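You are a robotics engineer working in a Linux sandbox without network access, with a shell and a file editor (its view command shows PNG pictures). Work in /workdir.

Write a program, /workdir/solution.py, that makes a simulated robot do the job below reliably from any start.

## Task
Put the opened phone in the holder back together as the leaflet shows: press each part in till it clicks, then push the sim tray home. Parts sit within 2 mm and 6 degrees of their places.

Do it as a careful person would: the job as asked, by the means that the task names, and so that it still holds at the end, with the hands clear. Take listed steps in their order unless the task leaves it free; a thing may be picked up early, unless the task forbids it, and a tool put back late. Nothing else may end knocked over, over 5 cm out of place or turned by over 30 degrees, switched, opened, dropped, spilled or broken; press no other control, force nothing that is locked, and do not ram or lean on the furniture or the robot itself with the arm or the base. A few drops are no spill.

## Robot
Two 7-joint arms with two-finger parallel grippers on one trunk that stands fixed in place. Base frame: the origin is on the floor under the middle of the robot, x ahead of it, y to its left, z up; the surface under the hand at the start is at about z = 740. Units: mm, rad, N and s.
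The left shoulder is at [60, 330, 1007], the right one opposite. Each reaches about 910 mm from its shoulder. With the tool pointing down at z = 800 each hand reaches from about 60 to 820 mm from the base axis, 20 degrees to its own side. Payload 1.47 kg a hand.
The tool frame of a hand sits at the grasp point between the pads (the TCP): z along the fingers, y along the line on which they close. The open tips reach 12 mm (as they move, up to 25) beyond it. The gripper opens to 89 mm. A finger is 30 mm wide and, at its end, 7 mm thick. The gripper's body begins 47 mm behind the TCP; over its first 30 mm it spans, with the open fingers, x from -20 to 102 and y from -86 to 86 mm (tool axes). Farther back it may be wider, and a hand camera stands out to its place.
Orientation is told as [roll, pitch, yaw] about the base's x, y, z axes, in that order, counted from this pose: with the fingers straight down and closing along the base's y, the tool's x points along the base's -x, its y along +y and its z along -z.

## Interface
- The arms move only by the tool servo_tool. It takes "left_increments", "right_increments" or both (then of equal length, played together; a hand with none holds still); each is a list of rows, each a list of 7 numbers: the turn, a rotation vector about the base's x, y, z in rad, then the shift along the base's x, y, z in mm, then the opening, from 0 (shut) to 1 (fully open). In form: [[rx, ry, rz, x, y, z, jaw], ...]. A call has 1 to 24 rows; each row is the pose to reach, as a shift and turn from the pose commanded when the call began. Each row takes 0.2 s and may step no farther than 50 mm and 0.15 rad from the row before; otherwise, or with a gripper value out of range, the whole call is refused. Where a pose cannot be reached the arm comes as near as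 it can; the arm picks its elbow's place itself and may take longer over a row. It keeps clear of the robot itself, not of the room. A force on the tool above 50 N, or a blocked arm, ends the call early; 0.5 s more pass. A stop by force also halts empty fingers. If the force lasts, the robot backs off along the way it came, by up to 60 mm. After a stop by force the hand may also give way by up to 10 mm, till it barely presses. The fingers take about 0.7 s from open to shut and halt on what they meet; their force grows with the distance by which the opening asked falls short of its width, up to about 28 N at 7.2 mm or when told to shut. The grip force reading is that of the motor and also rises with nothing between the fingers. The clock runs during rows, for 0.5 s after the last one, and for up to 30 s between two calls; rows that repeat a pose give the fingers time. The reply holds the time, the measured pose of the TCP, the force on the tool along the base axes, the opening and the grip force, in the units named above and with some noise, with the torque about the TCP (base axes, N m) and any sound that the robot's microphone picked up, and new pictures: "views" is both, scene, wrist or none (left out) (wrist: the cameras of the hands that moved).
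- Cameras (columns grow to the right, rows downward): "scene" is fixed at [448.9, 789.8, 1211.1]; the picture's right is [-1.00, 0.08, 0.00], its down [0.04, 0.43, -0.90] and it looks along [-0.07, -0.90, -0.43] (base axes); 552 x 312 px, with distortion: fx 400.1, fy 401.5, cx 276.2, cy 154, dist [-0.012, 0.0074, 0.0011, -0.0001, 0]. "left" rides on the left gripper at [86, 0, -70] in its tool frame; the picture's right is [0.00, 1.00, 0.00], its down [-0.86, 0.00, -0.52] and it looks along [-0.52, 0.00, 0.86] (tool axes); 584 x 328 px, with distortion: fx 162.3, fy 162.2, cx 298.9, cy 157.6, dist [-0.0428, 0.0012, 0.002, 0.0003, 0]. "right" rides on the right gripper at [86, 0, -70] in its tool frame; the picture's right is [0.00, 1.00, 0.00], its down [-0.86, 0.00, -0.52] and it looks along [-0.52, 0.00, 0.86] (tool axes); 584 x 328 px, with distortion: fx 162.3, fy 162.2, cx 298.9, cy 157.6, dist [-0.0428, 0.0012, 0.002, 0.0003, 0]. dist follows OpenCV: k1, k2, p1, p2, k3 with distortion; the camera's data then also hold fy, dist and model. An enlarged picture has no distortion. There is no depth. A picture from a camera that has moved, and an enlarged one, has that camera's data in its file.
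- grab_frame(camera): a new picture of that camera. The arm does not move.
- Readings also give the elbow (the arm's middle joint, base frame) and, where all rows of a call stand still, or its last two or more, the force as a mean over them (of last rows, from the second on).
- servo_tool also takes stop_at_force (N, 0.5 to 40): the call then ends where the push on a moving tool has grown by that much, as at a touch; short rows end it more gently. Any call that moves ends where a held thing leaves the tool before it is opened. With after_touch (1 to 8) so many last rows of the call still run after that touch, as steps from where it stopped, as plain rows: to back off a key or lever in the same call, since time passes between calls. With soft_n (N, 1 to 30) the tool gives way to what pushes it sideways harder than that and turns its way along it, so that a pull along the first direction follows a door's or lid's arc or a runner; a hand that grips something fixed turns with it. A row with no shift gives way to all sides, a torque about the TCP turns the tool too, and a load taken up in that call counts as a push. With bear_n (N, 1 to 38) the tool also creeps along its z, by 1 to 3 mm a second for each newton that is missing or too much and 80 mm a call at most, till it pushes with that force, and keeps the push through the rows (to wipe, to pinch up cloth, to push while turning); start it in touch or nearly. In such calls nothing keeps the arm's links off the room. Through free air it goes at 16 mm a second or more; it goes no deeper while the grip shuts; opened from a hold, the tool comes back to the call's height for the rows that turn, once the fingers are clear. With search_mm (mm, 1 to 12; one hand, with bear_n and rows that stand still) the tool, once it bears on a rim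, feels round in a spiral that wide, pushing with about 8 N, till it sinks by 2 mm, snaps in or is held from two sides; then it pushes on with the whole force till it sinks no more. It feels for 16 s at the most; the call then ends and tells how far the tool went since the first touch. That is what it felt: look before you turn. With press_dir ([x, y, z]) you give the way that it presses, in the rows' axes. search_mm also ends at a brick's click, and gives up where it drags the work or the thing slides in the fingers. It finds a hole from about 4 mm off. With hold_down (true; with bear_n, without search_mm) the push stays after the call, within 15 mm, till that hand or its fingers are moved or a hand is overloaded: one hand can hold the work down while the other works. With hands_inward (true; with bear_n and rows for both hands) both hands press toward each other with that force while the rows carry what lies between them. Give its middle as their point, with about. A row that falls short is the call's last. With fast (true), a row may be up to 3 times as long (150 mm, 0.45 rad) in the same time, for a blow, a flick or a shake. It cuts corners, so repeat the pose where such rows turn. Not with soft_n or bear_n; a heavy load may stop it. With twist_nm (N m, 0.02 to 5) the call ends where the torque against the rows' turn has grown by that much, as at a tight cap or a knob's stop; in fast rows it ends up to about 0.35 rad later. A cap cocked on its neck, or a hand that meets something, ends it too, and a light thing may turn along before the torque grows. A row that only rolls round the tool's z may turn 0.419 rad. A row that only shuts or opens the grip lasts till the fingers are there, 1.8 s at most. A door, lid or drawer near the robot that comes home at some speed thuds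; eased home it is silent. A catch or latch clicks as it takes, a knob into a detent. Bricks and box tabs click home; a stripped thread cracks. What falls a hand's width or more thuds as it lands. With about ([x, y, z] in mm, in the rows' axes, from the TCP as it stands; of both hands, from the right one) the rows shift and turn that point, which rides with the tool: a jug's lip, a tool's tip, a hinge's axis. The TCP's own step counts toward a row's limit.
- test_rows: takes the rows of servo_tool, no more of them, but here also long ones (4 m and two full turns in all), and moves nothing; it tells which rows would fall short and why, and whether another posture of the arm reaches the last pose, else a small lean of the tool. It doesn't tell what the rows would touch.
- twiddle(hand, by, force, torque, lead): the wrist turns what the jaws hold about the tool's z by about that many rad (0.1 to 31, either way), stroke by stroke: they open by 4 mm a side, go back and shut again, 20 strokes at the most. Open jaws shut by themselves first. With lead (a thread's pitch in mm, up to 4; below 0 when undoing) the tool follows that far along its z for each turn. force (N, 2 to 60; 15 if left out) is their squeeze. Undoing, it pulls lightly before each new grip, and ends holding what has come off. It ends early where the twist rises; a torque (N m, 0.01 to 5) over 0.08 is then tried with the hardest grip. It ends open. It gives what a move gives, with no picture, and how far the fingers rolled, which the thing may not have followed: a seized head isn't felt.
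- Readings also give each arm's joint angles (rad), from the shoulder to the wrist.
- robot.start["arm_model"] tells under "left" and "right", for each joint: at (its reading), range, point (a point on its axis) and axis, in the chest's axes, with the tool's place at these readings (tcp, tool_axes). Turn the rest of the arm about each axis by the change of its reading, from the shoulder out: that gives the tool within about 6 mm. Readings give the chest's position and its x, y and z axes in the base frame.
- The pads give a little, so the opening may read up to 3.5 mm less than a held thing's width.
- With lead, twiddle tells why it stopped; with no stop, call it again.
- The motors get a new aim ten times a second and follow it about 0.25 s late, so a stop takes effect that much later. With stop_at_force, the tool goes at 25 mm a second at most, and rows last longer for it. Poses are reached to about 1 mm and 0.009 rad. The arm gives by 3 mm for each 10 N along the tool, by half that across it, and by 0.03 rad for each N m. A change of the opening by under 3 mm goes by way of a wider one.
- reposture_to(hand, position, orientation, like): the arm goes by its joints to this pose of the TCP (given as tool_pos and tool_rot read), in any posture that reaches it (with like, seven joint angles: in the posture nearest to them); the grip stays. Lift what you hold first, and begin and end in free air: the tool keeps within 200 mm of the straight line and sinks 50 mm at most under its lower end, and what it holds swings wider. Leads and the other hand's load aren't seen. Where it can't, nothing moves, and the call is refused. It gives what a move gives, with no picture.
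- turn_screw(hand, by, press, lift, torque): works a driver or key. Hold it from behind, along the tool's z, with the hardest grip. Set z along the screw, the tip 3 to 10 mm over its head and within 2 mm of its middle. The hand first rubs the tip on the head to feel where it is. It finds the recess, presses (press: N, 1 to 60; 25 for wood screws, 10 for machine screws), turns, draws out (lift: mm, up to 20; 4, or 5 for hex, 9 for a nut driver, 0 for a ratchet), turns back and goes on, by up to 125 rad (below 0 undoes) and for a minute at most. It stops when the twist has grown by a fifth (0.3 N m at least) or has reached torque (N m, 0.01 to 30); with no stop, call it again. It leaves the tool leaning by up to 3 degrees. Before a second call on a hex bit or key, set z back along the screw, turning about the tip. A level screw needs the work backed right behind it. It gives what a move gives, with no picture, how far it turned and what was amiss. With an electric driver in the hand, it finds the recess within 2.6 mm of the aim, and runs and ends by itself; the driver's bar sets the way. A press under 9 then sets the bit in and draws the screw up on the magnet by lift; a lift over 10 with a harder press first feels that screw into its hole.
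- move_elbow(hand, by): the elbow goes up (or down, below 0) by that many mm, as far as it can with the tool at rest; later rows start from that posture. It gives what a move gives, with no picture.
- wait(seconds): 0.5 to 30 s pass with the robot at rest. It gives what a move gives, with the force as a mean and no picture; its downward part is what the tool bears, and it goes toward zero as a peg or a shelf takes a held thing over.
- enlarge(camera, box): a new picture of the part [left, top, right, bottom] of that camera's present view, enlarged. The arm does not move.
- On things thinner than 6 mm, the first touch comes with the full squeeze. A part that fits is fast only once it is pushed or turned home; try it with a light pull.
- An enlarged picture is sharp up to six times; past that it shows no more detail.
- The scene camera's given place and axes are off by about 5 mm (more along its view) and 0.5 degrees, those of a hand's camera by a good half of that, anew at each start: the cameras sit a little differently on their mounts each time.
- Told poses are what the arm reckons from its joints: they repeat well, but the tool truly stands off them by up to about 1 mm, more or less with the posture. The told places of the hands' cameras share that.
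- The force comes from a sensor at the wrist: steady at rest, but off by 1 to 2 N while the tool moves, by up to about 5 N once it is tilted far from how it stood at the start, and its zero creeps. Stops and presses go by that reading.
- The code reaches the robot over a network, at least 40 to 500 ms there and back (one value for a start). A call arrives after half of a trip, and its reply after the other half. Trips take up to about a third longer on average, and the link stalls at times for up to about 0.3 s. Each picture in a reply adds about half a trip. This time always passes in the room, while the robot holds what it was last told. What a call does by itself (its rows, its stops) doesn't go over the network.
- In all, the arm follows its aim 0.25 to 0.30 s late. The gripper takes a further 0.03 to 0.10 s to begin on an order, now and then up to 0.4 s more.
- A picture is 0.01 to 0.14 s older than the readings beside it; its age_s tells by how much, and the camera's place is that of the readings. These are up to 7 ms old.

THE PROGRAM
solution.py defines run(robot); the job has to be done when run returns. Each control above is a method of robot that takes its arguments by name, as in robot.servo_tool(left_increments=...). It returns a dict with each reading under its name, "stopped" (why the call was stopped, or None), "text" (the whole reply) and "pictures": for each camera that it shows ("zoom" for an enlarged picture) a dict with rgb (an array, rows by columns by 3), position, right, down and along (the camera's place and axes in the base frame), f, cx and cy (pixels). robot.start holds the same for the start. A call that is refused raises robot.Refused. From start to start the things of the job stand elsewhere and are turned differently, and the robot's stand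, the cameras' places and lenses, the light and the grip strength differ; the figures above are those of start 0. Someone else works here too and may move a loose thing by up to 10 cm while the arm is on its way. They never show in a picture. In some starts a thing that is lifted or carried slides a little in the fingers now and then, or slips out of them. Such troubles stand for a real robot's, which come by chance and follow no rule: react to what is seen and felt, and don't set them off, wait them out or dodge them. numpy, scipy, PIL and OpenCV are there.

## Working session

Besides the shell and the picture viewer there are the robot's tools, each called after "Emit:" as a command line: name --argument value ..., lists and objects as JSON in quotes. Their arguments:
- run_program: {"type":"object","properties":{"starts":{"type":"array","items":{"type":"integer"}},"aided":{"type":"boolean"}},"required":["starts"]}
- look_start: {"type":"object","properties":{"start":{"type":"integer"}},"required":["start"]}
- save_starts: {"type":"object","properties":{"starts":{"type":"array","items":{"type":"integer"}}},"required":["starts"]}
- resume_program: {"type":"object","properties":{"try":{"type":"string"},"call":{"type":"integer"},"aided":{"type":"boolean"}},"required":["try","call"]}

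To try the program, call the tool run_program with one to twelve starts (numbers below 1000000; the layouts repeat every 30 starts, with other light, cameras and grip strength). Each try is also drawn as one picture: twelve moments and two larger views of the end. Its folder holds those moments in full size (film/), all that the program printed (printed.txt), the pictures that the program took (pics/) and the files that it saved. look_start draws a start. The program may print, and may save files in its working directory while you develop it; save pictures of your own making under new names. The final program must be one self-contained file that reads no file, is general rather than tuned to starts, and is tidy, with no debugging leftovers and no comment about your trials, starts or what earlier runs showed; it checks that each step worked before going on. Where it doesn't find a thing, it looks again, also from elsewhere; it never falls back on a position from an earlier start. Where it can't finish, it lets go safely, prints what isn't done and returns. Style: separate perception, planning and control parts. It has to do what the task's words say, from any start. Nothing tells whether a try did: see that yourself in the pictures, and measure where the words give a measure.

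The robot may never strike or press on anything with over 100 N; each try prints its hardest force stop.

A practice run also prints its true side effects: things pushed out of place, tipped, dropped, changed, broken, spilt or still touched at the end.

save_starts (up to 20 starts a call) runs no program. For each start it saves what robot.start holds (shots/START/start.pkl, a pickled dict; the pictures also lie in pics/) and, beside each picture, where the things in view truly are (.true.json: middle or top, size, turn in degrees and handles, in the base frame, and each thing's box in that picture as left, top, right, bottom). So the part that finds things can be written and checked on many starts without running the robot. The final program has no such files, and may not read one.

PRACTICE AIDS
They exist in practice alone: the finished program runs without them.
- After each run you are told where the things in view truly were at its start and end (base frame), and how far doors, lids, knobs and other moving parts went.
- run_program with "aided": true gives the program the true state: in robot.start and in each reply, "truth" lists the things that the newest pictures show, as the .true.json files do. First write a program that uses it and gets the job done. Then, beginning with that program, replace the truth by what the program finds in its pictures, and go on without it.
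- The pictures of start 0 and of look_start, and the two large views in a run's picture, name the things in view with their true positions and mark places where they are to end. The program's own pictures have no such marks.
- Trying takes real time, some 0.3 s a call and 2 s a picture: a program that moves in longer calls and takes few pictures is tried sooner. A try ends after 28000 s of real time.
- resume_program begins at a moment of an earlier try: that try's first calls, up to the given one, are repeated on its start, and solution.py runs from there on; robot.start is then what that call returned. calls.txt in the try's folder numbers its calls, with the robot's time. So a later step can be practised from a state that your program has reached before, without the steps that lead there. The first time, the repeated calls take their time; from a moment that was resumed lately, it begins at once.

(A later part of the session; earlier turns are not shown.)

```bash
cd /workdir; cat src/f_locate.py src/g_plan.py
```

```text
SHAPES = {name: Shape(slabs) for name, slabs in LOOKS.items()}
OVER = at(roll=np.pi)

LYING = (20, 20, 0.02, 1e-3, 1e-3, 0.5)  # spreads of a pose: flat, at a known height
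FLAT = (5, 5, 5, 1e-3, 1e-3, 0.3)        # flat, at any height
LOOSE = (5, 5, 5, 0.3, 0.3, 0.3)         # lying anyhow
TILTS = (0.5, 0.95, 1.45)


def side_shown(view, shape, pose):
    """The side of a shape at a pose that the camera sees, and that side's frame in the shape's."""
    return (shape, at()) if pose.read(view.camera.origin)[2] > 0 else (shape.underside(), OVER)


def locate(view, shape, guess, radius, swing, freedom=LYING, count=3):
    """The best match of a shape within `radius` and `swing` of the guess."""
    shape, side = side_shown(view, shape, guess)
    guess, near = guess * side, swing < 1 and radius < 20
    match = best(fit([view], shape, start, guess if near else start, freedom)
                 for start in search(view, shape, guess, radius, swing, count))
    return match._replace(pose=match.pose * side)


def blots(view, earlier, shape, plane, radius, wanted):
    """The wanted points of a plane where something of the shape's colours has turned up since an earlier picture, or,
    with no such picture, stands out from its surroundings."""
    image, shown = view.plan(plane, radius, 1.0)
    rows, columns = np.mgrid[-radius:radius + 1, -radius:radius + 1]
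    shown &= wanted(plane.place(np.stack([columns, rows, 0 * rows], -1)))
    size = int(np.clip(min(shape.body.length, shape.body.width), 7, 30))
    if earlier:
        ground, known = earlier.plan(plane, radius, 1.0)
        shown &= known
    else:
        ground = cv2.medianBlur(np.clip(image, 0, 255).astype(np.uint8), 4 * size + 1).astype(np.float32)
    now, ground, near = np.sqrt(abs(image)), np.sqrt(abs(ground)), np.ones((3, 3))
    change = np.maximum(np.maximum(now - cv2.dilate(ground, near), cv2.erode(ground, near) - now), 0)
    alike = np.min([np.linalg.norm(tint(image) - tint(s.colour), axis=2) for s in shape.slabs], axis=0) < 0.08
    sharp, was_sharp = (np.linalg.norm(cv2.morphologyEx(plan, cv2.MORPH_GRADIENT, near), axis=2) for plan in (now, ground))
    outlined = cv2.dilate(sharp - cv2.dilate(was_sharp, near), np.ones((size, size))) > 1  # shadows have soft edges
    merit = cv2.GaussianBlur(np.minimum(np.linalg.norm(change, axis=2), 1.5) * alike * outlined * shown, (0, 0), size / 3)
    while merit.max() > 0.22:
        labels = cv2.connectedComponents((merit > merit.max() / 2).astype(np.uint8))[1]
        blot = labels == labels.flat[merit.argmax()]
        note("blot", merit.max(), plane.place([columns[blot].mean(), rows[blot].mean(), 0]))
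        yield plane.place([columns[blot].mean(), rows[blot].mean(), 0])
        merit[cv2.dilate(blot.astype(np.uint8), np.ones((2 * size, 2 * size))) > 0] = 0


def has_changed(views, points):
    """Whether two pictures differ at most of these points, or do not show them."""
    pixels = [view.project(points) for view in views]
    before, after = (np.sqrt(abs(view.sample(where[None])[0]) / np.median(view.image)) for view, where in zip(views, pixels))
    return not views[0].inside(pixels[0]).all() or np.median(np.linalg.norm(after - before, axis=1)) > 0.075


def refit(views, shape, starts, reaches):
    """The best match from any of these poses: a flat one, unless a tilted one is clearly better."""
    flat = best(fit(views, shape, start.levelled(), start.levelled(), FLAT, reaches) for start in starts)
    loose = best(fit(views, shape, start, start, LOOSE, reaches) for start in (flat.pose, *starts))
    return loose if loose.score > flat.score + 0.06 else flat


def crossing(views, first, second):
    """The second of two poses, each seen in one picture, moved to where the two lines of sight meet."""
    eyes = [view.camera.origin for view in views]
    rays = np.column_stack([first.origin - eyes[0], eyes[1] - second.origin])
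    return Frame(eyes[1] - np.linalg.lstsq(rays, eyes[1] - eyes[0], rcond=None)[0][1] * rays[:, 1], second.axes)


def recognise(view, shape, point):
    """The best match of a shape that lies anyhow near a point."""
    radius, sight = 8 + 0.5 * shape.radius, (view.camera.origin - point) / np.linalg.norm(view.camera.origin - point)
    flat = refit([view], shape, search(view, shape, at(*point), radius, np.pi, 3), (8, 5, 3, 3))
    if flat.score > 0.85:
        return flat
    planes = [at(*point, yaw, tilt) for tilt in TILTS for yaw in np.linspace(0, 2 * np.pi, 1 + int(14 * np.sin(tilt)), False)]
    starts = [start for plane in planes if plane.axes[:, 2] @ sight > 0.3
              for start in search(view, shape, plane, radius, np.pi, 2)]
    tilted = best(fit([view], shape, start, start, LOOSE, (14, 8, 4)) for start in starts)
    tilted = fit([view], shape, tilted.pose, tilted.pose, LOOSE)
    return tilted if tilted.score > flat.score + 0.06 else flat


def tray_overhang(view, phone):
    """How far the sim tray stands out of the phone, over the dark foot of the holder."""
    count, cell = 72, 0.25
    plan, _ = view.plan(phone * at(TRAY.seat.origin[0], -SIDE - 10, 0.7, np.pi), count, cell)
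    green, aside = plan[..., 1], abs(np.arange(-count, count + 1)) * cell
    tray, beside = aside < 6, (aside > 10) & (aside < 14)
    dark = np.median(green[count - 20:count + 20, beside])
    extent = np.cumprod(green > 0.65 * dark + 0.35 * np.median(green[:12]), axis=0).sum(0) * cell
    return np.median(extent[tray]) - np.median(extent[beside])


def phone_with(parts):
    """The marks by which the phone is known while these parts are in it."""
    slabs = list(LOOKS["battery bed"])
    for part in (part for part in parts if part is not RIBBON):
        u, v, z = part.seat.origin
        foot = PHONE_BACK if part is COVER else None
        for s in SHAPES[part.name].slabs:
            slabs.append(s._replace(u=s.u + u, v=s.v + v, bottom=foot or max(s.bottom + z, WALL), top=s.top + z))
            foot = None
    return Shape(slabs)


def unhidden(points, eye, gap, held, half):
    """Which points the camera at `eye` sees past the fingers and a held thing of that half size, in the hand's frame."""
    def meet(plane):
        lens, ends = plane.read(eye), plane.read(points)
        return (lens + (ends - lens) * (lens[2] / np.maximum(lens[2] - ends[:, 2:], 1)))[:, :2]

    x, y = meet(at(z=-tip_depth(gap))).T
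    behind_fingers = (x > -18) & (abs(y) < gap / 2 + 20 + 0.5 * x)
    behind_thing = np.all(abs(meet(held)) < np.add(half, 5), axis=1)
    return (x > -102) & (x < 70) & (abs(y) < 150 + x / 2) & ~behind_fingers & ~behind_thing


def white_of(view):
    """The colour of the table in a picture, scaled to a mean of one."""
    plan, shown = view.plan(at(*view.camera.origin[:2], TABLE).shifted([120, 0, 0]), 60, 5)
    colours = plan[shown]
    pale = colours[colours.min(1) >= np.percentile(colours.min(1), 60)]
    white = np.median(pale, axis=0)
    return white / white.mean()


def calibrate(views, phone, floor):
    """The camera's mount and the phone's pose, from views of the battery bed at several yaws and its felt height."""
    bed, count = SHAPES["battery bed"], len(views)
    traces = [Trace(view, bed, locate(view, bed, phone, 16, 0.06, (9, 9, 9, .02, .02, .1)).pose, 3)
              for view in views]

    def errors(x):
        mount, pose, slips = x[:6], at(x[6], x[7], floor, x[8]), x[9:].reshape(count, 3)
        seen = [t.errors(pose, t.view.told.nudged(mount).shifted(slip)) for t, slip in zip(traces, slips)]
        return np.concatenate([*seen, slips.ravel() / 0.15, mount[:3] / 8, mount[3:] / 0.005])

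    x = np.concatenate([np.zeros(6), phone.origin[:2], [phone.yaw], np.zeros(3 * count)])
    x = least_squares(errors, x, x_scale="jac", loss="soft_l1").x
    result = least_squares(errors, x, x_scale="jac", loss="cauchy")
    x = result.x
    return x[:6], at(x[6], x[7], floor, x[8]), np.mean(abs(result.fun) < 1)


# ---------------------------------------------------------------------------------------------------------------------
# Planning
# ---------------------------------------------------------------------------------------------------------------------

FINGER = 15.0  # half the width of a finger
OPEN = 88.8    # the widest opening
LEANS = np.radians(np.arange(0, 35, 2))
PRESS_LEAN = 0.35
PINCH_LEANS = np.radians([48, 38, 0, -30, 56, 63])

# hand:  the hand's pose in the part's frame
# width: the part's width between the pads
# slack: how far short of that pose the fingers may come to rest, when they are to go down till they touch
Grip = namedtuple("Grip", "hand width slack")


class Trouble(Exception):
    """A step that did not work."""


class Lost(Trouble):
    """A part that a search did not find."""


class Jammed(Trouble):
    """A step that another attempt would not mend."""


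def tip_depth(gap):
    """How far the fingertips reach beyond the TCP."""
    return np.interp(gap, [0, 8.1, 18.1, 35.9, 58.1, 75.8, OPEN], [24.3, 24.9, 25.1, 24.1, 21.3, 16.8, 12.2])


CORNER = np.array([0.5 - FINGER, 0, -tip_depth(0)])  # the corner of the shut fingertips that feels and presses


def hand_points(gap):
    """Points on the fingers, under the gripper's body and round the wrist."""
    section = [(x, 0) for x in range(-15, 16, 3)] + list(product((-FINGER, 0, FINGER), range(4, 45, 5)))
    fingers = [(x, side * (gap / 2 + share * (6.5 + up / 3.5)), up - tip_depth(gap))
               for x, up in section for side in (-1, 1) for share in (0.1, 0.55, 1)]
    body = list(product(np.linspace(-102, 20, 7), np.linspace(-86, 86, 9), [47]))
    wrist = [(75 * np.cos(angle), 75 * np.sin(angle), 150) for angle in np.arange(12) * np.pi / 6]
    return np.array(fingers + body + wrist)


def box_points(shape, scale=1.0, margin=0.0, count=2):
    """A grid over the underside and the top of the box round a shape."""
    u, v = (np.linspace(-1, 1, count) * (scale * half + margin) for half in shape.half)
    return np.array(list(product(u, v, (shape.heights.min(), shape.heights.max()))))


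class Relief:
    """A map, in cells of 1 mm, of how high the things stand that the hands have to keep clear of."""

    SPAN = 600

    def __init__(self, phone, mat, side, fitted, waiting):
        self.phone, self.corner = phone, phone.origin[:2] - self.SPAN
        self.map = np.full((2 * self.SPAN, 2 * self.SPAN), phone.origin[2] - PHONE_FLOOR)
        self.add(phone, HOLDER)
        self.add(mat, SHAPES[f"{side} mat"].slabs)
        for part in PARTS:
            slabs, body = SHAPES[part.name].slabs, SHAPES[part.name].body
            if part in fitted:
                self.add(phone * part.seat, slabs)
            if part.side == side:
                pedestal = body._replace(length=PEDESTAL * body.length, width=PEDESTAL * body.width, corner=0, top=0)
                self.add(mat * part.rest, slabs if part in waiting else [pedestal])
        self.map = cv2.dilate(self.map, np.ones((3, 3)))

    def cells(self, points):
        return tuple(np.clip(np.round(points[:, :2] - self.corner).astype(int), 0, 2 * self.SPAN - 1).T)

    def add(self, frame, slabs):
        size = int(max(np.hypot(abs(s.u) + s.length / 2, abs(s.v) + s.width / 2) for s in slabs)) + 1
        points = np.mgrid[-size:size + 1, -size:size + 1, :1].reshape(3, -1).T + frame.origin
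        owner = slab_at(slabs, frame.read(points)[:, :2])
        cells, tops = self.cells(points[owner >= 0]), np.array([s.top for s in slabs])[owner[owner >= 0]]
        self.map[cells] = np.maximum(self.map[cells], frame.origin[2] + tops)

    def height(self, points):
        return self.map[self.cells(np.atleast_2d(points))]

    def sighted(self, eye, point):
        """Where the line of sight through a point comes down to a thing that lies on the relief."""
        heights = self.phone.origin[2] + np.arange(15, -PHONE_FLOOR, -1)
        line = eye + np.outer((heights - eye[2]) / (point[2] - eye[2]), point - eye)
        return line[np.argmax(heights < self.height(line) + 3)]

    def hides(self, eye, points):
        """The share of the points that something hides from the eye."""
        rays = (eye - points) / (eye - points)[:, 2:]
        return np.any([self.height(points + up * rays) > points[:, 2] + up for up in range(5, 40, 2)], axis=0).mean()

    def clearance(self, hand, gap):
        """How far the hand is above everything; a hand that would stand in the leaflet has none."""
        points = hand.place(hand_points(gap))
        beyond = self.phone.read(points)[:, 0] - LEAFLET - 0.4 * (points[:, 2] - self.phone.origin[2])
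        return (points[:, 2] - self.height(points)).min() if beyond.max() < 0 else -np.inf


class Reach:
    """Which poses an arm takes at ease: the elbow up and a little bent, the wrist short of its stops."""

    TWIST = (0.2, 5.3)

    def __init__(self, start, side):
        model = start["arm_model"][side]
        shoulder, elbow, wrist = (np.array(model["point"][i]) for i in (1, 3, 5))
        self.shoulder = np.array(start["chest position"]) + shoulder @ np.array(start["chest axes"])
        self.length = np.linalg.norm(elbow - shoulder) + np.linalg.norm(wrist - elbow) - 12
        self.tool = abs((wrist - model["tcp"]) @ model["tool_axes"][2])
        self.offset = np.sqrt(np.sum((wrist - model["tcp"]) ** 2) - self.tool ** 2)
        self.outward = 1 if side == "left" else -1

    def bearing(self, point):
        return np.arctan2(point[1] - self.shoulder[1], point[0] - self.shoulder[0])

    def twist(self, pose):
        """How far the wrist is turned from its first stop, where the camera is on the shoulder's side."""
        return wrap(self.outward * (pose.yaw - self.bearing(pose.origin)) - 2.8) + 2.8

    def yaw(self, pose):
        """The pose's yaw, counted within the turn that the wrist allows."""
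        return self.bearing(pose.origin) + self.outward * self.twist(pose)

    def facing(self, point, yaw=0.0):
        """A level frame at the point, turned as nearly to the yaw as the wrist allows."""
        twist = np.clip(self.twist(at(*point, yaw)), self.TWIST[0] + 0.1, self.TWIST[1] - 0.1)
        return at(*point, self.bearing(point) + self.outward * twist)

    def allows(self, *poses):
        for pose in poses:
            x, y, z = pose.read(self.shoulder)
            span = np.hypot(z - self.tool, np.hypot(x, y) - self.offset)
            if span > self.length or not self.TWIST[0] < self.twist(pose) < self.TWIST[1]:
                return False
        return True

    def serves(self, pose):
        """Whether the hand can come down to the pose from above."""
        return self.allows(pose, pose.raised(25))

    def nearest(self, pose):
        """The pose, moved toward the shoulder if it is out of reach, or away from it if the arm would be cramped."""
        away = turn(self.bearing(pose.origin))[:, 0]
        pose = pose.shifted(away * max(450 - (pose.origin - self.shoulder) @ away, 0))
        return next(filter(self.allows, (pose.shifted(-back * away) for back in range(0, 400, 5))), pose)

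    def lean_to(self, spot, place, least=0.0):
        """The hand pose that brings a spot of the hand to a level frame, leaning outward no more than it must.

        A hand that is to lean by some least angle leans about its closing line alone.
        """
        toward = at(yaw=0 if least else self.bearing(place.origin) - place.yaw)
        for lean in np.maximum(LEANS, least):
            pose = place * toward * at(pitch=-lean) * toward.inverse() * at(*-np.array(spot))
            if self.serves(pose):
                return pose
        raise Trouble("it is out of reach")


def turns_of(part):
    """The turns after which a part looks as before."""
    count = part.symmetry or 8
    return [at(yaw=2 * np.pi * k / count) for k in range(count)]


def offset(part, pose, place):
    """The part's pose in the frame of a place, turned as nearly like it as its symmetry allows."""
    local = place.inverse() * pose
    rest = wrap(local.yaw, 2 * np.pi / part.symmetry) if part.symmetry else 0
    return local * at(yaw=rest - local.yaw)


def lies_at(part, pose, place, distance, tilt):
    local = offset(part, pose, place)
    return np.hypot(*local.origin[:2]) < distance and abs(local.yaw) < 0.4 and local.tilt < tilt


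def lined_up(part, local, tolerance):
    """Whether a part at that pose in its place's frame is fit to be pressed; only a pocket guides it further."""
    swing = min(tolerance / SHAPES[part.name].radius, 0.06) if part is not RIBBON else 0.04
    return np.hypot(*local.origin[:2]) < min(tolerance, 1.1 if part in UNGUIDED else 2) and abs(local.yaw) < swing


def sits(part, local):
    """Whether a part that has clicked at that pose in its place's frame may stay so."""
    return np.hypot(*local.origin[:2]) < (1.4 if part in UNGUIDED else 3) and abs(local.yaw) < 0.07


def grips_of(part):
    """The ways to take a part from its pedestal, the best first. Leaning fingers hold it near their low corner."""
    body = SHAPES[part.name].body
    leans = LEANS[LEANS > 0.5] if part is RIBBON else LEANS
    for half_turn, lean, quarters, sign in product((0, 2), leans, part.grips, (-1, 1)):
        width = body.length if quarters % 2 else body.width
        hold = at(*part.hold, (quarters + half_turn) * QUARTER)
        if part is not TRAY:
            hand = hold * at(pitch=sign * lean) * at(-sign * (FINGER - 3) * (lean > 0))
        elif half_turn == 0 and lean < 0.25:
            hand = (hold * at(-FINGER) * at(pitch=sign * lean) * at(FINGER)).raised(sign * lean * FINGER + lean * 5)
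        else:
            continue
        yield Grip(hand * at(z=tip_depth(width)), width, 0)


def plan_grip(reach, part, pose, goal):
    """A grip with which the arm reaches both the part on its pedestal and the pose where it is let go."""
    for grip in grips_of(part):
        if reach.serves(pose * grip.hand) and reach.serves(goal * grip.hand):
            return grip
    raise Trouble("no grip reaches both the part and its place")


def pinches_of(reach, relief, part, pose):
    """The ways to take a part that lies anyhow, by the low corners of the fingers; the best come first."""
    shape = SHAPES[part.name]
    body = shape.body
    thickness = body.top - body.bottom
    depth = max(thickness + 1, 3.8)
    yaws = np.arange(4) * QUARTER if part.symmetry else np.arange(8) * QUARTER / 2
    for share, lean, yaw in product((0, 0.35, -0.35, 0.65, -0.65) if part.symmetry else (0,), PINCH_LEANS, yaws):
        width, length = abs(turn(yaw)[:2, :2].T @ [body.length, body.width])[::-1] if part.symmetry else [body.width] * 2
        middle = pose * at(body.u, body.v, body.bottom + thickness / 2, yaw)
        across = middle.axes[:, 1]
        if abs(across[2]) > 0.5 or np.ptp(pose.place(shape.outline) @ across) > min(width + 1, OPEN - 9):
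            continue
        ahead = np.cross(across, [0, 0, 1]) / np.hypot(*across[:2])
        level = Frame(middle.place([share * length / 2, 0, 0]), np.column_stack([ahead, across, np.cross(ahead, across)]))
        corner = at(-np.sign(lean) * FINGER, 0, tip_depth(width))
        hand = level * at(z=thickness / 2 - depth) * at(pitch=lean) * corner
        slack = depth - (min(2.8, thickness - 0.7) if lean else 2.8)
        opened, shut = (relief.clearance(hand, width + extra) for extra in (6, 1))
        if reach.serves(hand) and opened > -slack and shut > min(opened, 0) - 0.8:
            yield Grip(pose.inverse() * hand, width, slack)


def plan_pinches(reach, relief, part, pose, place):
    """Pinches, each with the turn of the place that it can bring the part to, or else with None."""
    pinches = list(pinches_of(reach, relief, part, pose))
    goals = [place] if part is TRAY else [place * turned for turned in turns_of(part)]
    direct = [(grip, goal) for grip in pinches for goal in goals if grip.hand.tilt < 1
              and reach.serves(goal * grip.hand) and relief.clearance(goal * grip.hand, grip.width + 2) > -7.5]
    return direct or [(grip, None) for grip in sorted(pinches, key=lambda grip: laying(part, grip.hand)[1])]


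def laying(part, hand):
    """How a part, with the hand at that pose in its frame, is laid on flat ground.

    Gives the edge on which it comes down, as a frame whose x points away from the part, and how steeply it then stands.
    """
    shape, options = SHAPES[part.name], []
    points = hand.place(hand_points(0))
    for sign in (1, -1):
        across = at(yaw=np.arctan2(-sign * hand.axes[0, 1], sign * hand.axes[1, 1]))
        hinge = across * at(across.read(shape.outline)[:, 0].max())
        for angle in np.radians(np.arange(0, 150, 3)):
            tipped = hinge * at(pitch=angle) * hinge.inverse()
            if (tipped * hand).tilt < 1.12 and tipped.place(points)[:, 2].min() > (0 if angle > 0.6 else -5):
                options.append((hinge, angle))
                break
    return min(options, key=lambda option: option[1], default=(at(), np.pi))


def free_places(relief, part, mat, near, yaw):
    """Poses on the mat where the part would lie flat with room round it, the nearest to a point and a yaw first."""
    shape, body = SHAPES[part.name], SHAPES[f"{part.side} mat"].body
    support = np.vstack([box_points(shape, 0.5, count=5), box_points(shape, 0, 8, 3)])
    room = box_points(shape, 1, 9, 15)
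    spots = mat.place([(u, v, 0) for u in np.arange(20, body.length, 10) - body.length / 2
                       for v in np.arange(20, body.width, 10) - body.width / 2])
    for step in (0, 1, -1, 2, -2, 3, -3, 4):
        for spot in sorted(spots, key=lambda spot: np.linalg.norm((spot - near)[:2])):
            place = at(*spot[:2], relief.height(spot)[0], yaw + step * QUARTER / 2)
            under, around = (relief.height(place.place(points)) - place.origin[2] for points in (support, room))
            if under.min() > -0.5 and around.max() < 0.5 and place.origin[2] > mat.origin[2] + 2:
                yield place


def ledges(mat, part):
    """Frames at the edges of the pedestals that are empty by that part's turn, with x pointing onto the pedestal."""
    for owner, quarter in product(PARTS[:PARTS.index(part) + 1], range(4)):
        if owner.side == part.side:
            yield mat * owner.rest * at(yaw=quarter * QUARTER) * at(-PEDESTAL * SHAPES[owner.name].half[quarter % 2])


def plan_laying(reach, relief, mat, part, hand, held, gap):
    """Where to put the held part down: the hand's pose then, and the pose in which the part will come to rest.

    It is laid on the mat, right side up. Where the hand cannot turn it that far, it is stood on its edge, to be
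    pinched anew; that takes a ledge, for the fingers to reach down beside.
    """
    def options():
        if thickness > 2.5 and angle > np.arctan2(2 * np.linalg.norm(hinge.origin), thickness + 1) - 0.1:
            for steep, ledge in product(QUARTER + np.array([0, 0.08, 0.16]), list(ledges(mat, part))):
                yield ledge * at(2.5), steep, QUARTER
        for place in free_places(relief, part, mat, hand.origin, relief.phone.yaw):
            yield place * hinge, angle, 0

    hinge, angle = laying(part, held.inverse())
    thickness = SHAPES[part.name].body.top - SHAPES[part.name].body.bottom
    for foot, steep, final in options():
        goal, place = foot * at(pitch=steep) * hinge.inverse() * held.inverse(), foot * at(pitch=final) * hinge.inverse()
        if reach.serves(goal) and relief.clearance(goal, gap + 8) > (-0.5 if steep > 0.6 else -5):
            if not final or any(laying(part, grip.hand)[1] < 0.8 for grip in pinches_of(reach, relief, part, place)):
                return goal, place
    raise Trouble("there is no room to lay it down")


def shoves_along(reach, relief, shape, pose, way):
    """The pushes along a level frame's x, ever longer, for which both the fingers and the part have room."""
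    points, inner = way.read(pose.place(box_points(shape, count=15))), pose.place(box_points(shape, 1, -2, 15))
    x, _, z = points[abs(points[:, 1]) < 7].T
    step = 1.5 + max((relief.height(inner) - inner[:, 2]).max(), 0)
    for pitch in (-PRESS_LEAN, PRESS_LEAN, 0.6):
        corner = way * at(x.min() - 5, 0, z[x < x.min() + 2].max(), np.pi * (pitch < 0))
        hand, overlap = corner * at(pitch=pitch) * at(-np.sign(pitch) * FINGER, 0, tip_depth(0)), 6
        for run in range(0, 100, 5):
            shift, ahead = (run + 5) * way.axes[:, 0], inner + run * way.axes[:, 0]
            overlap = min(overlap, *(relief.clearance(end, 0) for end in (hand, hand.shifted(shift))))
            blocked = np.any(relief.height(ahead) > ahead[:, 2] + step) or relief.phone.read(ahead)[:, 0].max() > LEAFLET - 50
            if blocked or overlap < 0.8 or not reach.serves(hand) or not reach.serves(hand.shifted(shift)):
                break
            if run % 15 == 10:
                yield hand.raised(-overlap), shift


def plan_shoves(reach, relief, part, pose):
    """The ways to push a part to where it can be pinched, or else toward the robot: the hand's pose and the shift."""
    def merit(shove):
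        pinches = len(list(islice(pinches_of(reach, relief, part, pose.shifted(shove[1])), 6)))
        return 20 * pinches - np.linalg.norm(shove[1]) / 5 if pinches else -shove[1][0] / 20 - 5

    shape, level = SHAPES[part.name], pose.axes[:, np.argmin(abs(pose.axes[2, :2]))]
    yaws = np.arctan2(level[1], level[0]) + np.arange(0, 4, 1 if part.symmetry else 0.5) * QUARTER
    ways = [list(shoves_along(reach, relief, shape, pose, at(*pose.place(box_points(shape)).mean(0), yaw))) for yaw in yaws]
    return sorted((max(shoves, key=merit) for shoves in ways if shoves), key=merit, reverse=True)
```

```bash
cd /workdir; cat src/h_arm.py src/i_job.py
```

```text
# ---------------------------------------------------------------------------------------------------------------------
# Control
# ---------------------------------------------------------------------------------------------------------------------

class Progress:
    """What both hands know: roughly where the phone is, what is in it, and how many clicks are still to be heard."""

    def __init__(self):
        self.phone, self.fitted = at(560, 0), []
        self.owed = self.pops = 0

    def hear(self, reply):
        sounds = " ".join(line for line in reply.get("text", "").splitlines() if line.startswith("heard"))
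        if sounds:
            note("   !", sounds)
        self.pops += sounds.count("pop")
        self.owed += sounds.count("pop") - sounds.count("snap") - sounds.count("click")


class Arm:
    """One arm with its gripper and camera."""

    def __init__(self, robot, side, progress):
        self.robot, self.side, self.progress = robot, side, progress
        self.reach = Reach(robot.start, side)
        self.take(robot.start)
        self.aim, self.opening = self.pose, self.gap
        self.lens = View(robot.start["pictures"][side])
        self.eye, self.pictures = self.pose.inverse() * self.lens.told, 1
        self.mount, self.white = np.zeros(6), white_of(self.lens)

    def order(self, control, **arguments):
        try:
            reply = control(**arguments)
        except self.robot.Refused as refusal:
            raise Trouble(f"the robot refused a move ({refusal})")
        self.progress.hear(reply)
        return reply

    def take(self, reply):
        self.reply = reply
        self.pose = at(*self.read("tool_pos"), *self.read("tool_rot")[::-1])

    def read(self, name):
        return np.array(self.reply[f"{self.side}_{name}"], float)

    @property
    def gap(self):
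        return float(self.read("finger_gap"))

    @property
    def grips(self):
        return self.read("grip_force") > 1.5 and self.gap > 3

    def holds(self, width):
        return self.grips and -2.5 < self.gap - width < 1.5

    def is_at(self, pose, distance):
        miss = pose.step_to(self.pose)
        return np.linalg.norm(miss[:3]) < distance and np.linalg.norm(miss[3:]) < 0.015 + distance / 150

    def play(self, poses, openings=None, **options):
        """Send poses as the rows of one call. Tells whether something stopped the hand."""
        rows = [[*Rotation.from_matrix(pose.axes @ self.aim.axes.T).as_rotvec().tolist(),
                 *(pose.origin - self.aim.origin).tolist(), float(opening / OPEN)]
                for pose, opening in zip(poses, openings or [self.opening] * len(poses))]
        self.take(self.order(self.robot.servo_tool, **{f"{self.side}_increments": rows}, **options))
        stopped = self.reply["stopped"]
        if stopped and "stop_at_force" not in options or not stopped and not self.is_at(poses[-1], 8):
            note("   !", stopped, poses[-1].step_to(self.pose), self.gap, self.read("joint angles"))
        self.aim = poses[-1] if not stopped and self.is_at(poses[-1], 8) else self.pose
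        if stopped and "left the tool" in stopped:
            raise Trouble("it left the fingers")
        return bool(stopped)

    def unwind(self, pose):
        """Go to a pose in free air by the joints, into the plain posture with the elbow up."""
        like = [-self.reach.outward * self.reach.bearing(pose.origin), 0.4, 0, 1.9, 0, 1, self.reach.twist(pose) - np.pi]
        self.take(self.order(self.robot.reposture_to, hand=self.side, position=pose.origin.tolist(),
                             orientation=Rotation.from_matrix(pose.axes).as_euler("xyz").tolist(),
                             like=[float(angle) for angle in like]))
        self.aim = self.pose

    def path(self, start, goal, pace):
        """Poses from start to goal, at most `pace` mm apart, turning the way that the wrist allows."""
        first, last = (np.array([*pose.origin, self.reach.yaw(pose),
                                 *Rotation.from_matrix(pose.axes @ turn(-pose.yaw)).as_rotvec()]) for pose in (start, goal))
        shift, swing, tilt = (np.linalg.norm(change) for change in np.split(last - first, [3, 4]))
        steps = np.linspace(first, last, int(max(shift / pace, (swing + tilt) / 0.13)) + 2)[1:]
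        return [Frame(step[:3], Rotation.from_rotvec(step[4:]).as_matrix() @ turn(step[3])) for step in steps]

    def move(self, *goals, pace=40, opening=None, rest=1, **options):
        """Go through the goals in straight lines, as far as the arm follows. Tells whether something stopped it."""
        if opening is not None:
            self.opening = float(np.clip(opening, 0, OPEN))
        poses = [pose for start, goal in zip((self.aim, *goals), goals) for pose in self.path(start, goal, pace)]
        poses += poses[-1:] * rest
        for rows in np.array_split(poses, (len(poses) - 1) // 22 + 1):
            stopped = self.play(list(rows), **options)
            if self.aim is not rows[-1]:
                break
        return stopped

    def travel(self, goal, floor, load, opening=None):
        """Go up till the hand and the points of its load are above the floor, then across, and down to the goal."""
        def clear(pose):
            return pose.raised(max(floor - pose.place(points)[:, 2].min(), 0))

        def glide(*goals, **options):
            if self.move(*goals, pace=pace, **options):
                raise Trouble("the hand met something on its way")

        points, pace = np.vstack([hand_points(0), *load]), 20 if load else 30
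        if opening not in (None, self.opening) and not self.is_at(clear(self.pose), 5):
            glide(clear(self.aim), rest=0)
        glide(*map(clear, [self.aim, *self.path(self.aim, goal, pace - 1)]), opening=opening)
        if not self.is_at(clear(goal), 6) or not load and abs(self.read("joint angles")[0]) > 2.2:
            note("* unwinding", self.read("joint angles"), clear(goal).step_to(self.pose))
            glide(clear(self.aim).raised(40))
            try:
                self.unwind(clear(goal).raised(40))
            except Trouble:
                glide(clear(goal).raised(40))
        for _ in range(3):
            if self.is_at(goal, 1):
                return
            if not self.is_at(self.aim, 1):
                self.aim = self.pose
            glide(goal, **{"stop_at_force": 7} if goal.origin[2] < clear(goal).origin[2] - 12 else {})
        if not self.is_at(goal, 3):
            raise Trouble("the arm does not get there")

    def ease_fingers(self, opening):
        """Move the fingers slowly: shut at speed, they tip a thin part over."""
        openings = [*np.linspace(self.opening, opening, 13)[1:], opening, opening]
        self.opening = opening
        self.play([self.aim] * len(openings), openings)

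    def feel(self, shift, force=2.0, pace=0.8):
        """Creep by the shift till the push has grown by the force. Tells whether it did."""
        return self.move(self.aim.shifted(shift), pace=pace, rest=0, stop_at_force=force)

    def settle(self, goal, tolerance, hop=(0, 0, 3)):
        """The arm lands with some scatter: hop off and land again till it is within the tolerances of the goal."""
        aim = goal
        for _ in range(8):
            miss = self.pose.origin - goal.origin
            if np.all(abs(miss) <= tolerance):
                break
            aim = aim.shifted(-0.3 * miss)
            if self.move(aim.shifted(hop), aim, pace=4, stop_at_force=4):
                break

    def view(self, picture):
        """The camera's told place is steadier than the hand's, so each picture also tells where the hand is."""
        view = View(picture, self.mount, self.white)
        self.pictures += 1
        self.eye = self.eye.nudged(self.eye.step_to(self.pose.inverse() * view.told) / self.pictures)
        self.pose = view.told * self.eye.inverse()
        return view

    def look_around(self):
        return self.view(self.order(self.robot.grab_frame, camera=self.side)["pictures"][self.side])

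    def look(self, pose, radius):
        """An enlarged picture of what lies within the radius of a pose."""
        return self.look_at(pose.place([radius * turn(angle)[:, 0] for angle in np.arange(8) * np.pi / 4]))

    def look_at(self, points, margin=0):
        """An enlarged picture of some points."""
        pixels = self.lens.project(points, (self.pose * self.eye).nudged(self.mount))
        size = self.lens.size * np.clip(((np.ptp(pixels, axis=0) + 2 * margin) / self.lens.size).max(), 1 / 6, 1)
        corner = np.clip((pixels.min(0) + pixels.max(0) - size) / 2, 0, self.lens.size - size)
        box = [*corner.tolist(), *(corner + size).tolist()]
        return self.view(self.order(self.robot.enlarge, camera=self.side, box=box)["pictures"]["zoom"])


# ---------------------------------------------------------------------------------------------------------------------
# The job: finding things
# ---------------------------------------------------------------------------------------------------------------------

MISS = {}


def note(*words):
    pass


class Finder:
    """Finds things with one arm. The two arms reckon places a little differently, so each keeps its own measurements."""

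    def __init__(self, robot, side, progress):
        self.arm, self.progress = Arm(robot, side, progress), progress
        self.reach = self.arm.reach
        self.rest = self.reach.facing((540, 450 * self.reach.outward, TABLE + 170))
        self.phone = self.mat = None
        self.part = None         # the part being worked on
        self.whereabouts = None  # where it was last, once it is off its pedestal
        self.held = None         # its pose in the hand's frame, while it is held
        self.overviews = {}      # the mat and the phone, as they were before each part was picked up

    @property
    def table(self):
        return TABLE if self.phone is None else self.phone.origin[2] - PHONE_FLOOR

    @property
    def shape(self):
        return SHAPES[self.part.name]

    @property
    def seat(self):
        return self.phone * self.part.seat

    @property
    def middle(self):
        return at(*(self.phone.origin + self.mat.origin)[:2] / 2, self.table)

    def relief(self):
        return Relief(self.phone, self.mat, self.arm.side, self.progress.fitted, PARTS[PARTS.index(self.part) + 1:])

    def go(self, goal, opening=None):
        """Travel clear above everything on the table."""
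        load = [self.held.place(box_points(self.shape))] if self.held else []
        self.arm.travel(goal, self.table + (43 if load else 51), load, opening)

    def park(self):
        self.go(self.rest, OPEN)

    def view_from(self, point, height, yaw=0.0):
        """Bring the open hand over a point, or as near to that as it reaches upright."""
        self.go(self.reach.nearest(self.reach.facing((point[0], point[1], self.table + height), yaw)), OPEN)

    def face(self, point, distance, yaw=0.0):
        """Point the open hand at a point, from that far above it."""
        self.go(self.reach.lean_to((0, 0, -distance), self.reach.facing(point, yaw)), OPEN)

    def touch(self, point, slack, force=2.0, yaw=0.0):
        """Lower a corner of the shut fingers onto a point whose height is known within the slack. Gives its height."""
        pose = self.reach.lean_to(CORNER, self.reach.facing(point, yaw), PRESS_LEAN)
        self.go(pose.raised(slack + 6), 0)
        self.arm.move(pose.raised(slack), pace=4, stop_at_force=4)
        if not self.arm.feel([0, 0, -2 * slack], force):
            raise Trouble("the fingers felt nothing there")
        return self.arm.pose.place(CORNER)[2]

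    def survey(self, name, z, near, yaw=0.0):
        """Find the phone or a mat in wide pictures, from several places if need be."""
        centre = near
        for shift in ((-120, 0), (-120, 0), (-200, 90), (-200, -90), (0, 0), (-60, 120), (-60, -120)):
            self.view_from(at(*centre[:2], 0, yaw).place([*shift, 0]), 230, yaw)
            match = locate(self.arm.look_around(), SHAPES[name], at(*near[:2], z), 260, np.pi, count=5)
            note("survey", name, match)
            if match.score > 0.55 and match.colour > 0.55:
                return match.pose
            centre = match.pose.origin if centre is near else near
        raise Trouble(f"the {name} is not to be seen")

    def measure_phone(self):
        """Find the phone, and from it how the camera sits on the hand."""
        arm = self.arm
        for swing in (0, 0.25, -0.25):
            rough = self.progress.phone = self.survey("phone", TABLE + PHONE_FLOOR, self.progress.phone.origin)
            views = []
            for back, height, yaw in ((95, 130, 0), (13, 90, 2.5), (13, 90, 1.0), (13, 90, -0.7)):
                self.view_from(rough.place([-back, 0, 0]), height, (yaw + swing) * self.reach.outward)
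                views.append(arm.look(rough * at(-13), 52))
            seen = locate(views[-1], SHAPES["battery bed"], rough, 16, 0.06, (9, 9, 9, 1e-3, 1e-3, 0.1)).pose
            mount, phone, agreement = calibrate(views, rough, self.touch(seen.place([-30, 0, 0]), 10))
            note("phone", phone, mount * [1, 1, 1, 1e3, 1e3, 1e3], agreement)
            if agreement > 0.75:
                arm.mount, self.phone = mount, phone
                return
        raise Trouble("the pictures of the phone do not agree")

    def marks_in_sight(self, hand, part, gap):
        """The phone's marks that are not hidden with the hand and the part at these poses in the phone's frame."""
        marks, eye = phone_with(self.progress.fitted), self.arm.eye.nudged(self.arm.mount).origin
        half = self.shape.body.length / 2, self.shape.body.width / 2
        shown = marks.only(lambda points: unhidden(hand.read(points), eye, gap, hand.inverse() * part, half))
        return shown if len(shown.points) > 0.3 * len(marks.points) else None

    def refresh_phone(self, marks):
        """Measure the phone anew, since the arm's reckoning shifts with its posture. Tells whether it was seen."""
        view = self.arm.look_at(self.phone.place(marks.outline), 8)
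        starts = [self.phone * at(u, v) for u, v in ((0, 0), (2.5, 0), (-2.5, 0), (0, 2.5), (0, -2.5))]
        match = max((fit([view], marks, start, self.phone, (3, 3, 3, 0.003, 0.003, 0.01)) for start in starts),
                    key=lambda match: match.score)
        note("approach", self.part.name, match, view, self.phone, dict(shown=marks.outline, n=len(self.progress.fitted)), self.arm.read("joint angles")[:3])
        if match.score > 0.5:
            self.phone = match.pose.levelled()
        return match.score > 0.5

    def inspect(self, guess):
        """Look closely at the part's pedestal, and feel how high the part lies. Gives its pose, or None."""
        part = self.part
        self.face(guess.origin, 55)
        view = self.arm.look(guess, self.shape.radius + 10)
        match = locate(view, self.shape, guess, 10, 0.12 if part.symmetry else 0, (20, 20, 1, 1e-3, 1e-3, 0.5))
        note("inspect", part.name, match, view, guess)
        if not convincing(match):
            return None
        pose = view.slide(match.pose, self.touch(match.pose.place(part.crown), 4.5) - part.crown[2])
        note("felt", pose.origin[2] - self.table, "seen", match.pose.origin[2] - self.table)
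        pose = fit([view], self.shape, pose, pose, LYING).pose
        self.mat = self.mat.shifted(pose.origin - guess.origin)
        return pose

    def find_on_mat(self):
        """The pose of the part on its pedestal, or None. Where it is not, the mat may have been moved."""
        pose = self.mat and self.inspect(self.mat * self.part.rest)
        if pose is None:
            last = self.mat or self.phone.shifted([0, 240 * self.reach.outward, 0])
            seen = self.survey(f"{self.arm.side} mat", self.table, last.origin, QUARTER * self.reach.outward)
            self.mat = seen * at(yaw=wrap(seen.yaw - last.yaw, QUARTER) + last.yaw - seen.yaw)
            pose = self.inspect(self.mat * self.part.rest)
        return pose

    def find_in_phone(self, yaw):
        """The pose of the part where it lies over its place with about that yaw, or None."""
        arm, part, shape = self.arm, self.part, self.shape
        self.face(self.seat.origin, 55)
        marks = self.marks_in_sight(self.phone.inverse() * arm.pose, part.seat.raised(2), OPEN)
        if marks:
            self.refresh_phone(marks)
        guess = (self.seat * at(yaw=yaw - self.seat.yaw)).raised(1.2)
        view = arm.look(guess, shape.radius + 8)
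        if part is not COVER:
            shape = shape.only(lambda points: view.covers(self.phone.raised(RIM), (75, 35), guess.place(points)))
        match = locate(view, shape, guess, 6, 0.35 if part.symmetry else 0, (5, 5, 0.4, 0.08, 0.08, 0.3))
        note("in phone", part.name, match, view, guess)
        return match.pose if convincing(match) else None

    def overlook(self):
        """A picture of the mat, the phone and all that lies round them."""
        self.face(self.middle.origin + [25, 0, 0], 240)
        return self.arm.look_at(self.middle.place(list(product((-150, 170), (-230, 230), [0]))))

    def outlooks(self, points, yaws):
        """The yaws for a look at the points, those with a free view first."""
        relief, eye = self.relief(), self.arm.eye.raised(55).origin
        eyes = {yaw: self.reach.facing(points.mean(0), yaw).place(eye) for yaw in yaws}
        return sorted(yaws, key=lambda yaw: max(relief.hides(eyes[yaw], points), 0.1))

    def confirm(self, shape, pose):
        """Look closely at what may be the shape, from two sides. Gives its pose, or None if it is something else."""
        if pose.tilt > 0.5:
            yaws = np.arctan2(*-pose.axes[1::-1, 2]) + np.array([-0.7, 0.7, 0])
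        else:
            yaws = np.array([0, 1.4, 2.3, 3.2, 4.1]) * self.reach.outward
        views = []
        for yaw in self.outlooks(pose.place(shape.outline), yaws)[:2]:
            self.face([*pose.origin[:2], max(pose.origin[2], self.table + 8)], 55, yaw)
            views.append(self.arm.look(at(*pose.origin), shape.radius + 14))
            starts = [pose, *search(views[-1], shape, pose, 14, 0.2, 2)]
            match = refit(views[-1:], shape, starts, (8, 5, 3, 3))
            note("confirm", self.part.name, match, views[-1], pose, dict(under=shape is not self.shape))
            if not convincing(match):
                return None
            pose, first = match.pose, pose
        match = refit(views, shape, [crossing(views, first, pose)], (8, 5, 3, 3))
        note("* both", self.part.name, match, match.pose.origin[2] - self.table, np.degrees(match.pose.tilt))
        return match.pose if match.score > 0.5 and match.colour > (0.62 if match.pose.tilt < 0.9 else 0.2) else None

    def identify(self, point, pair):
        """The pose of the part if it lies near the point, on its top, its back or its side; else None.

        An empty pocket looks much like a part's back, so that counts only where a pair of overviews shows a change.
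        """
        for yaw in self.outlooks(point + box_points(self.shape, 0, 5), np.array([0, 2.1, 4.2]) * self.reach.outward):
            self.face([*point[:2], max(point[2], self.table + 8)], 55 + self.shape.radius / 2, yaw)
            view, scores = self.arm.look(at(*point), self.shape.radius + 18), [0]
            for shape, side in ((self.shape, at()), (self.shape.underside(), OVER)):
                match = recognise(view, shape, point)
                note("suspect", self.part.name, match, view, np.degrees(match.pose.tilt), dict(under=side is OVER, point=point))
                pose = match.score > 0.68 and convincing(match) and self.confirm(shape, match.pose)
                if pose and (side is not OVER or not pair or has_changed(pair, pose.place(shape.spots))):
                    return pose * side
                scores.append(match.score * (match.colour > 0.1 and not pose))
            if max(scores) < 0.5:
                break
        return None

    def suspects(self, point, pair):
        """Where the part may have got to: first where something has changed, then where something stands out."""
        def spots(earlier, view, plane, radius, covered):
            def wanted(points):
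                hidden = np.any([view.covers(frame, half, points) for frame, half in covered], axis=0)
                return ~hidden & (self.phone.read(points)[..., 0] < LEAFLET - 40)

            found = blots(view, earlier, self.shape, plane.raised(9), radius, wanted)
            return [self.relief().sighted(view.camera.origin, spot) for spot in islice(found, 2)]

        def pedestals(parts):
            return [(self.mat * part.rest, SHAPES[part.name].half + 3) for part in parts if part.side == self.arm.side]

        index, phone = PARTS.index(self.part), (self.phone.raised(RIM), (84, 40))
        if pair:
            known = pedestals([self.part]) if index in self.overviews else [phone, *pedestals(PARTS[:index + 1])]
            yield from spots(*pair, self.middle, 300, known)
        for spot in (point, (self.mat * self.part.rest).origin):
            yield [*spot[:2], self.relief().height(spot)[0] + 2]
        bolts = [(self.phone * at(0, v, -20), (8, 8)) for v in (-72, 72)]
        for yaw in (QUARTER * self.reach.outward, 0):
            self.face([*point[:2], self.table], 260, yaw)
            view = self.arm.look(at(*point[:2], self.table), 200)
            note("hunt", self.part.name, view)
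            yield from spots(None, view, at(*point[:2], self.table), 200, [phone, *bolts, *pedestals(PARTS[index + 1:])])

    def hunt(self, point):
        """The pose of the part, which was last known to be at a point."""
        pair, tried = None, []
        if self.overviews:
            pair = self.overviews.get(PARTS.index(self.part), self.overviews[min(self.overviews)]), self.overlook()
            note("hunt", self.part.name, pair[1])
            seen = locate(pair[1], SHAPES[f"{self.arm.side} mat"], self.mat, 110, 0.6)
            note("mat", seen, self.mat)
            if convincing(seen) and np.hypot(*(seen.pose.origin - self.mat.origin)[:2]) > 4:
                self.mat = seen.pose
        for spot in map(np.array, self.suspects(point, pair)):
            if all(np.linalg.norm((spot - other)[:2]) > 6 for other in tried):
                tried.append(spot)
                pose = self.identify(spot, pair)
                if pose:
                    return pose
        raise Lost("it is nowhere to be seen")

    def see_in_hand(self, grip):
        """See how the part sits between the fingers. It may have slid down in them."""
        if not self.arm.holds(grip.width):
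            raise Trouble("it left the fingers")
        guess = self.arm.pose * self.held
        view = self.arm.look(guess, self.shape.radius + 6)
        along = 1.5 - abs(self.held.axes[1, :2])
        firm, slid = (locate(view, self.shape, guess, 5, 0, (*along * give, 0.7 * give, 0.1, 0.1, 0.02)) for give in (1, 4))
        match = slid if slid.score > firm.score + 0.08 else firm
        note("in hand", self.part.name, match, view, guess, "slid" * (match is slid))
        if match.score > 0.5:
            self.held = self.arm.pose.inverse() * match.pose
```

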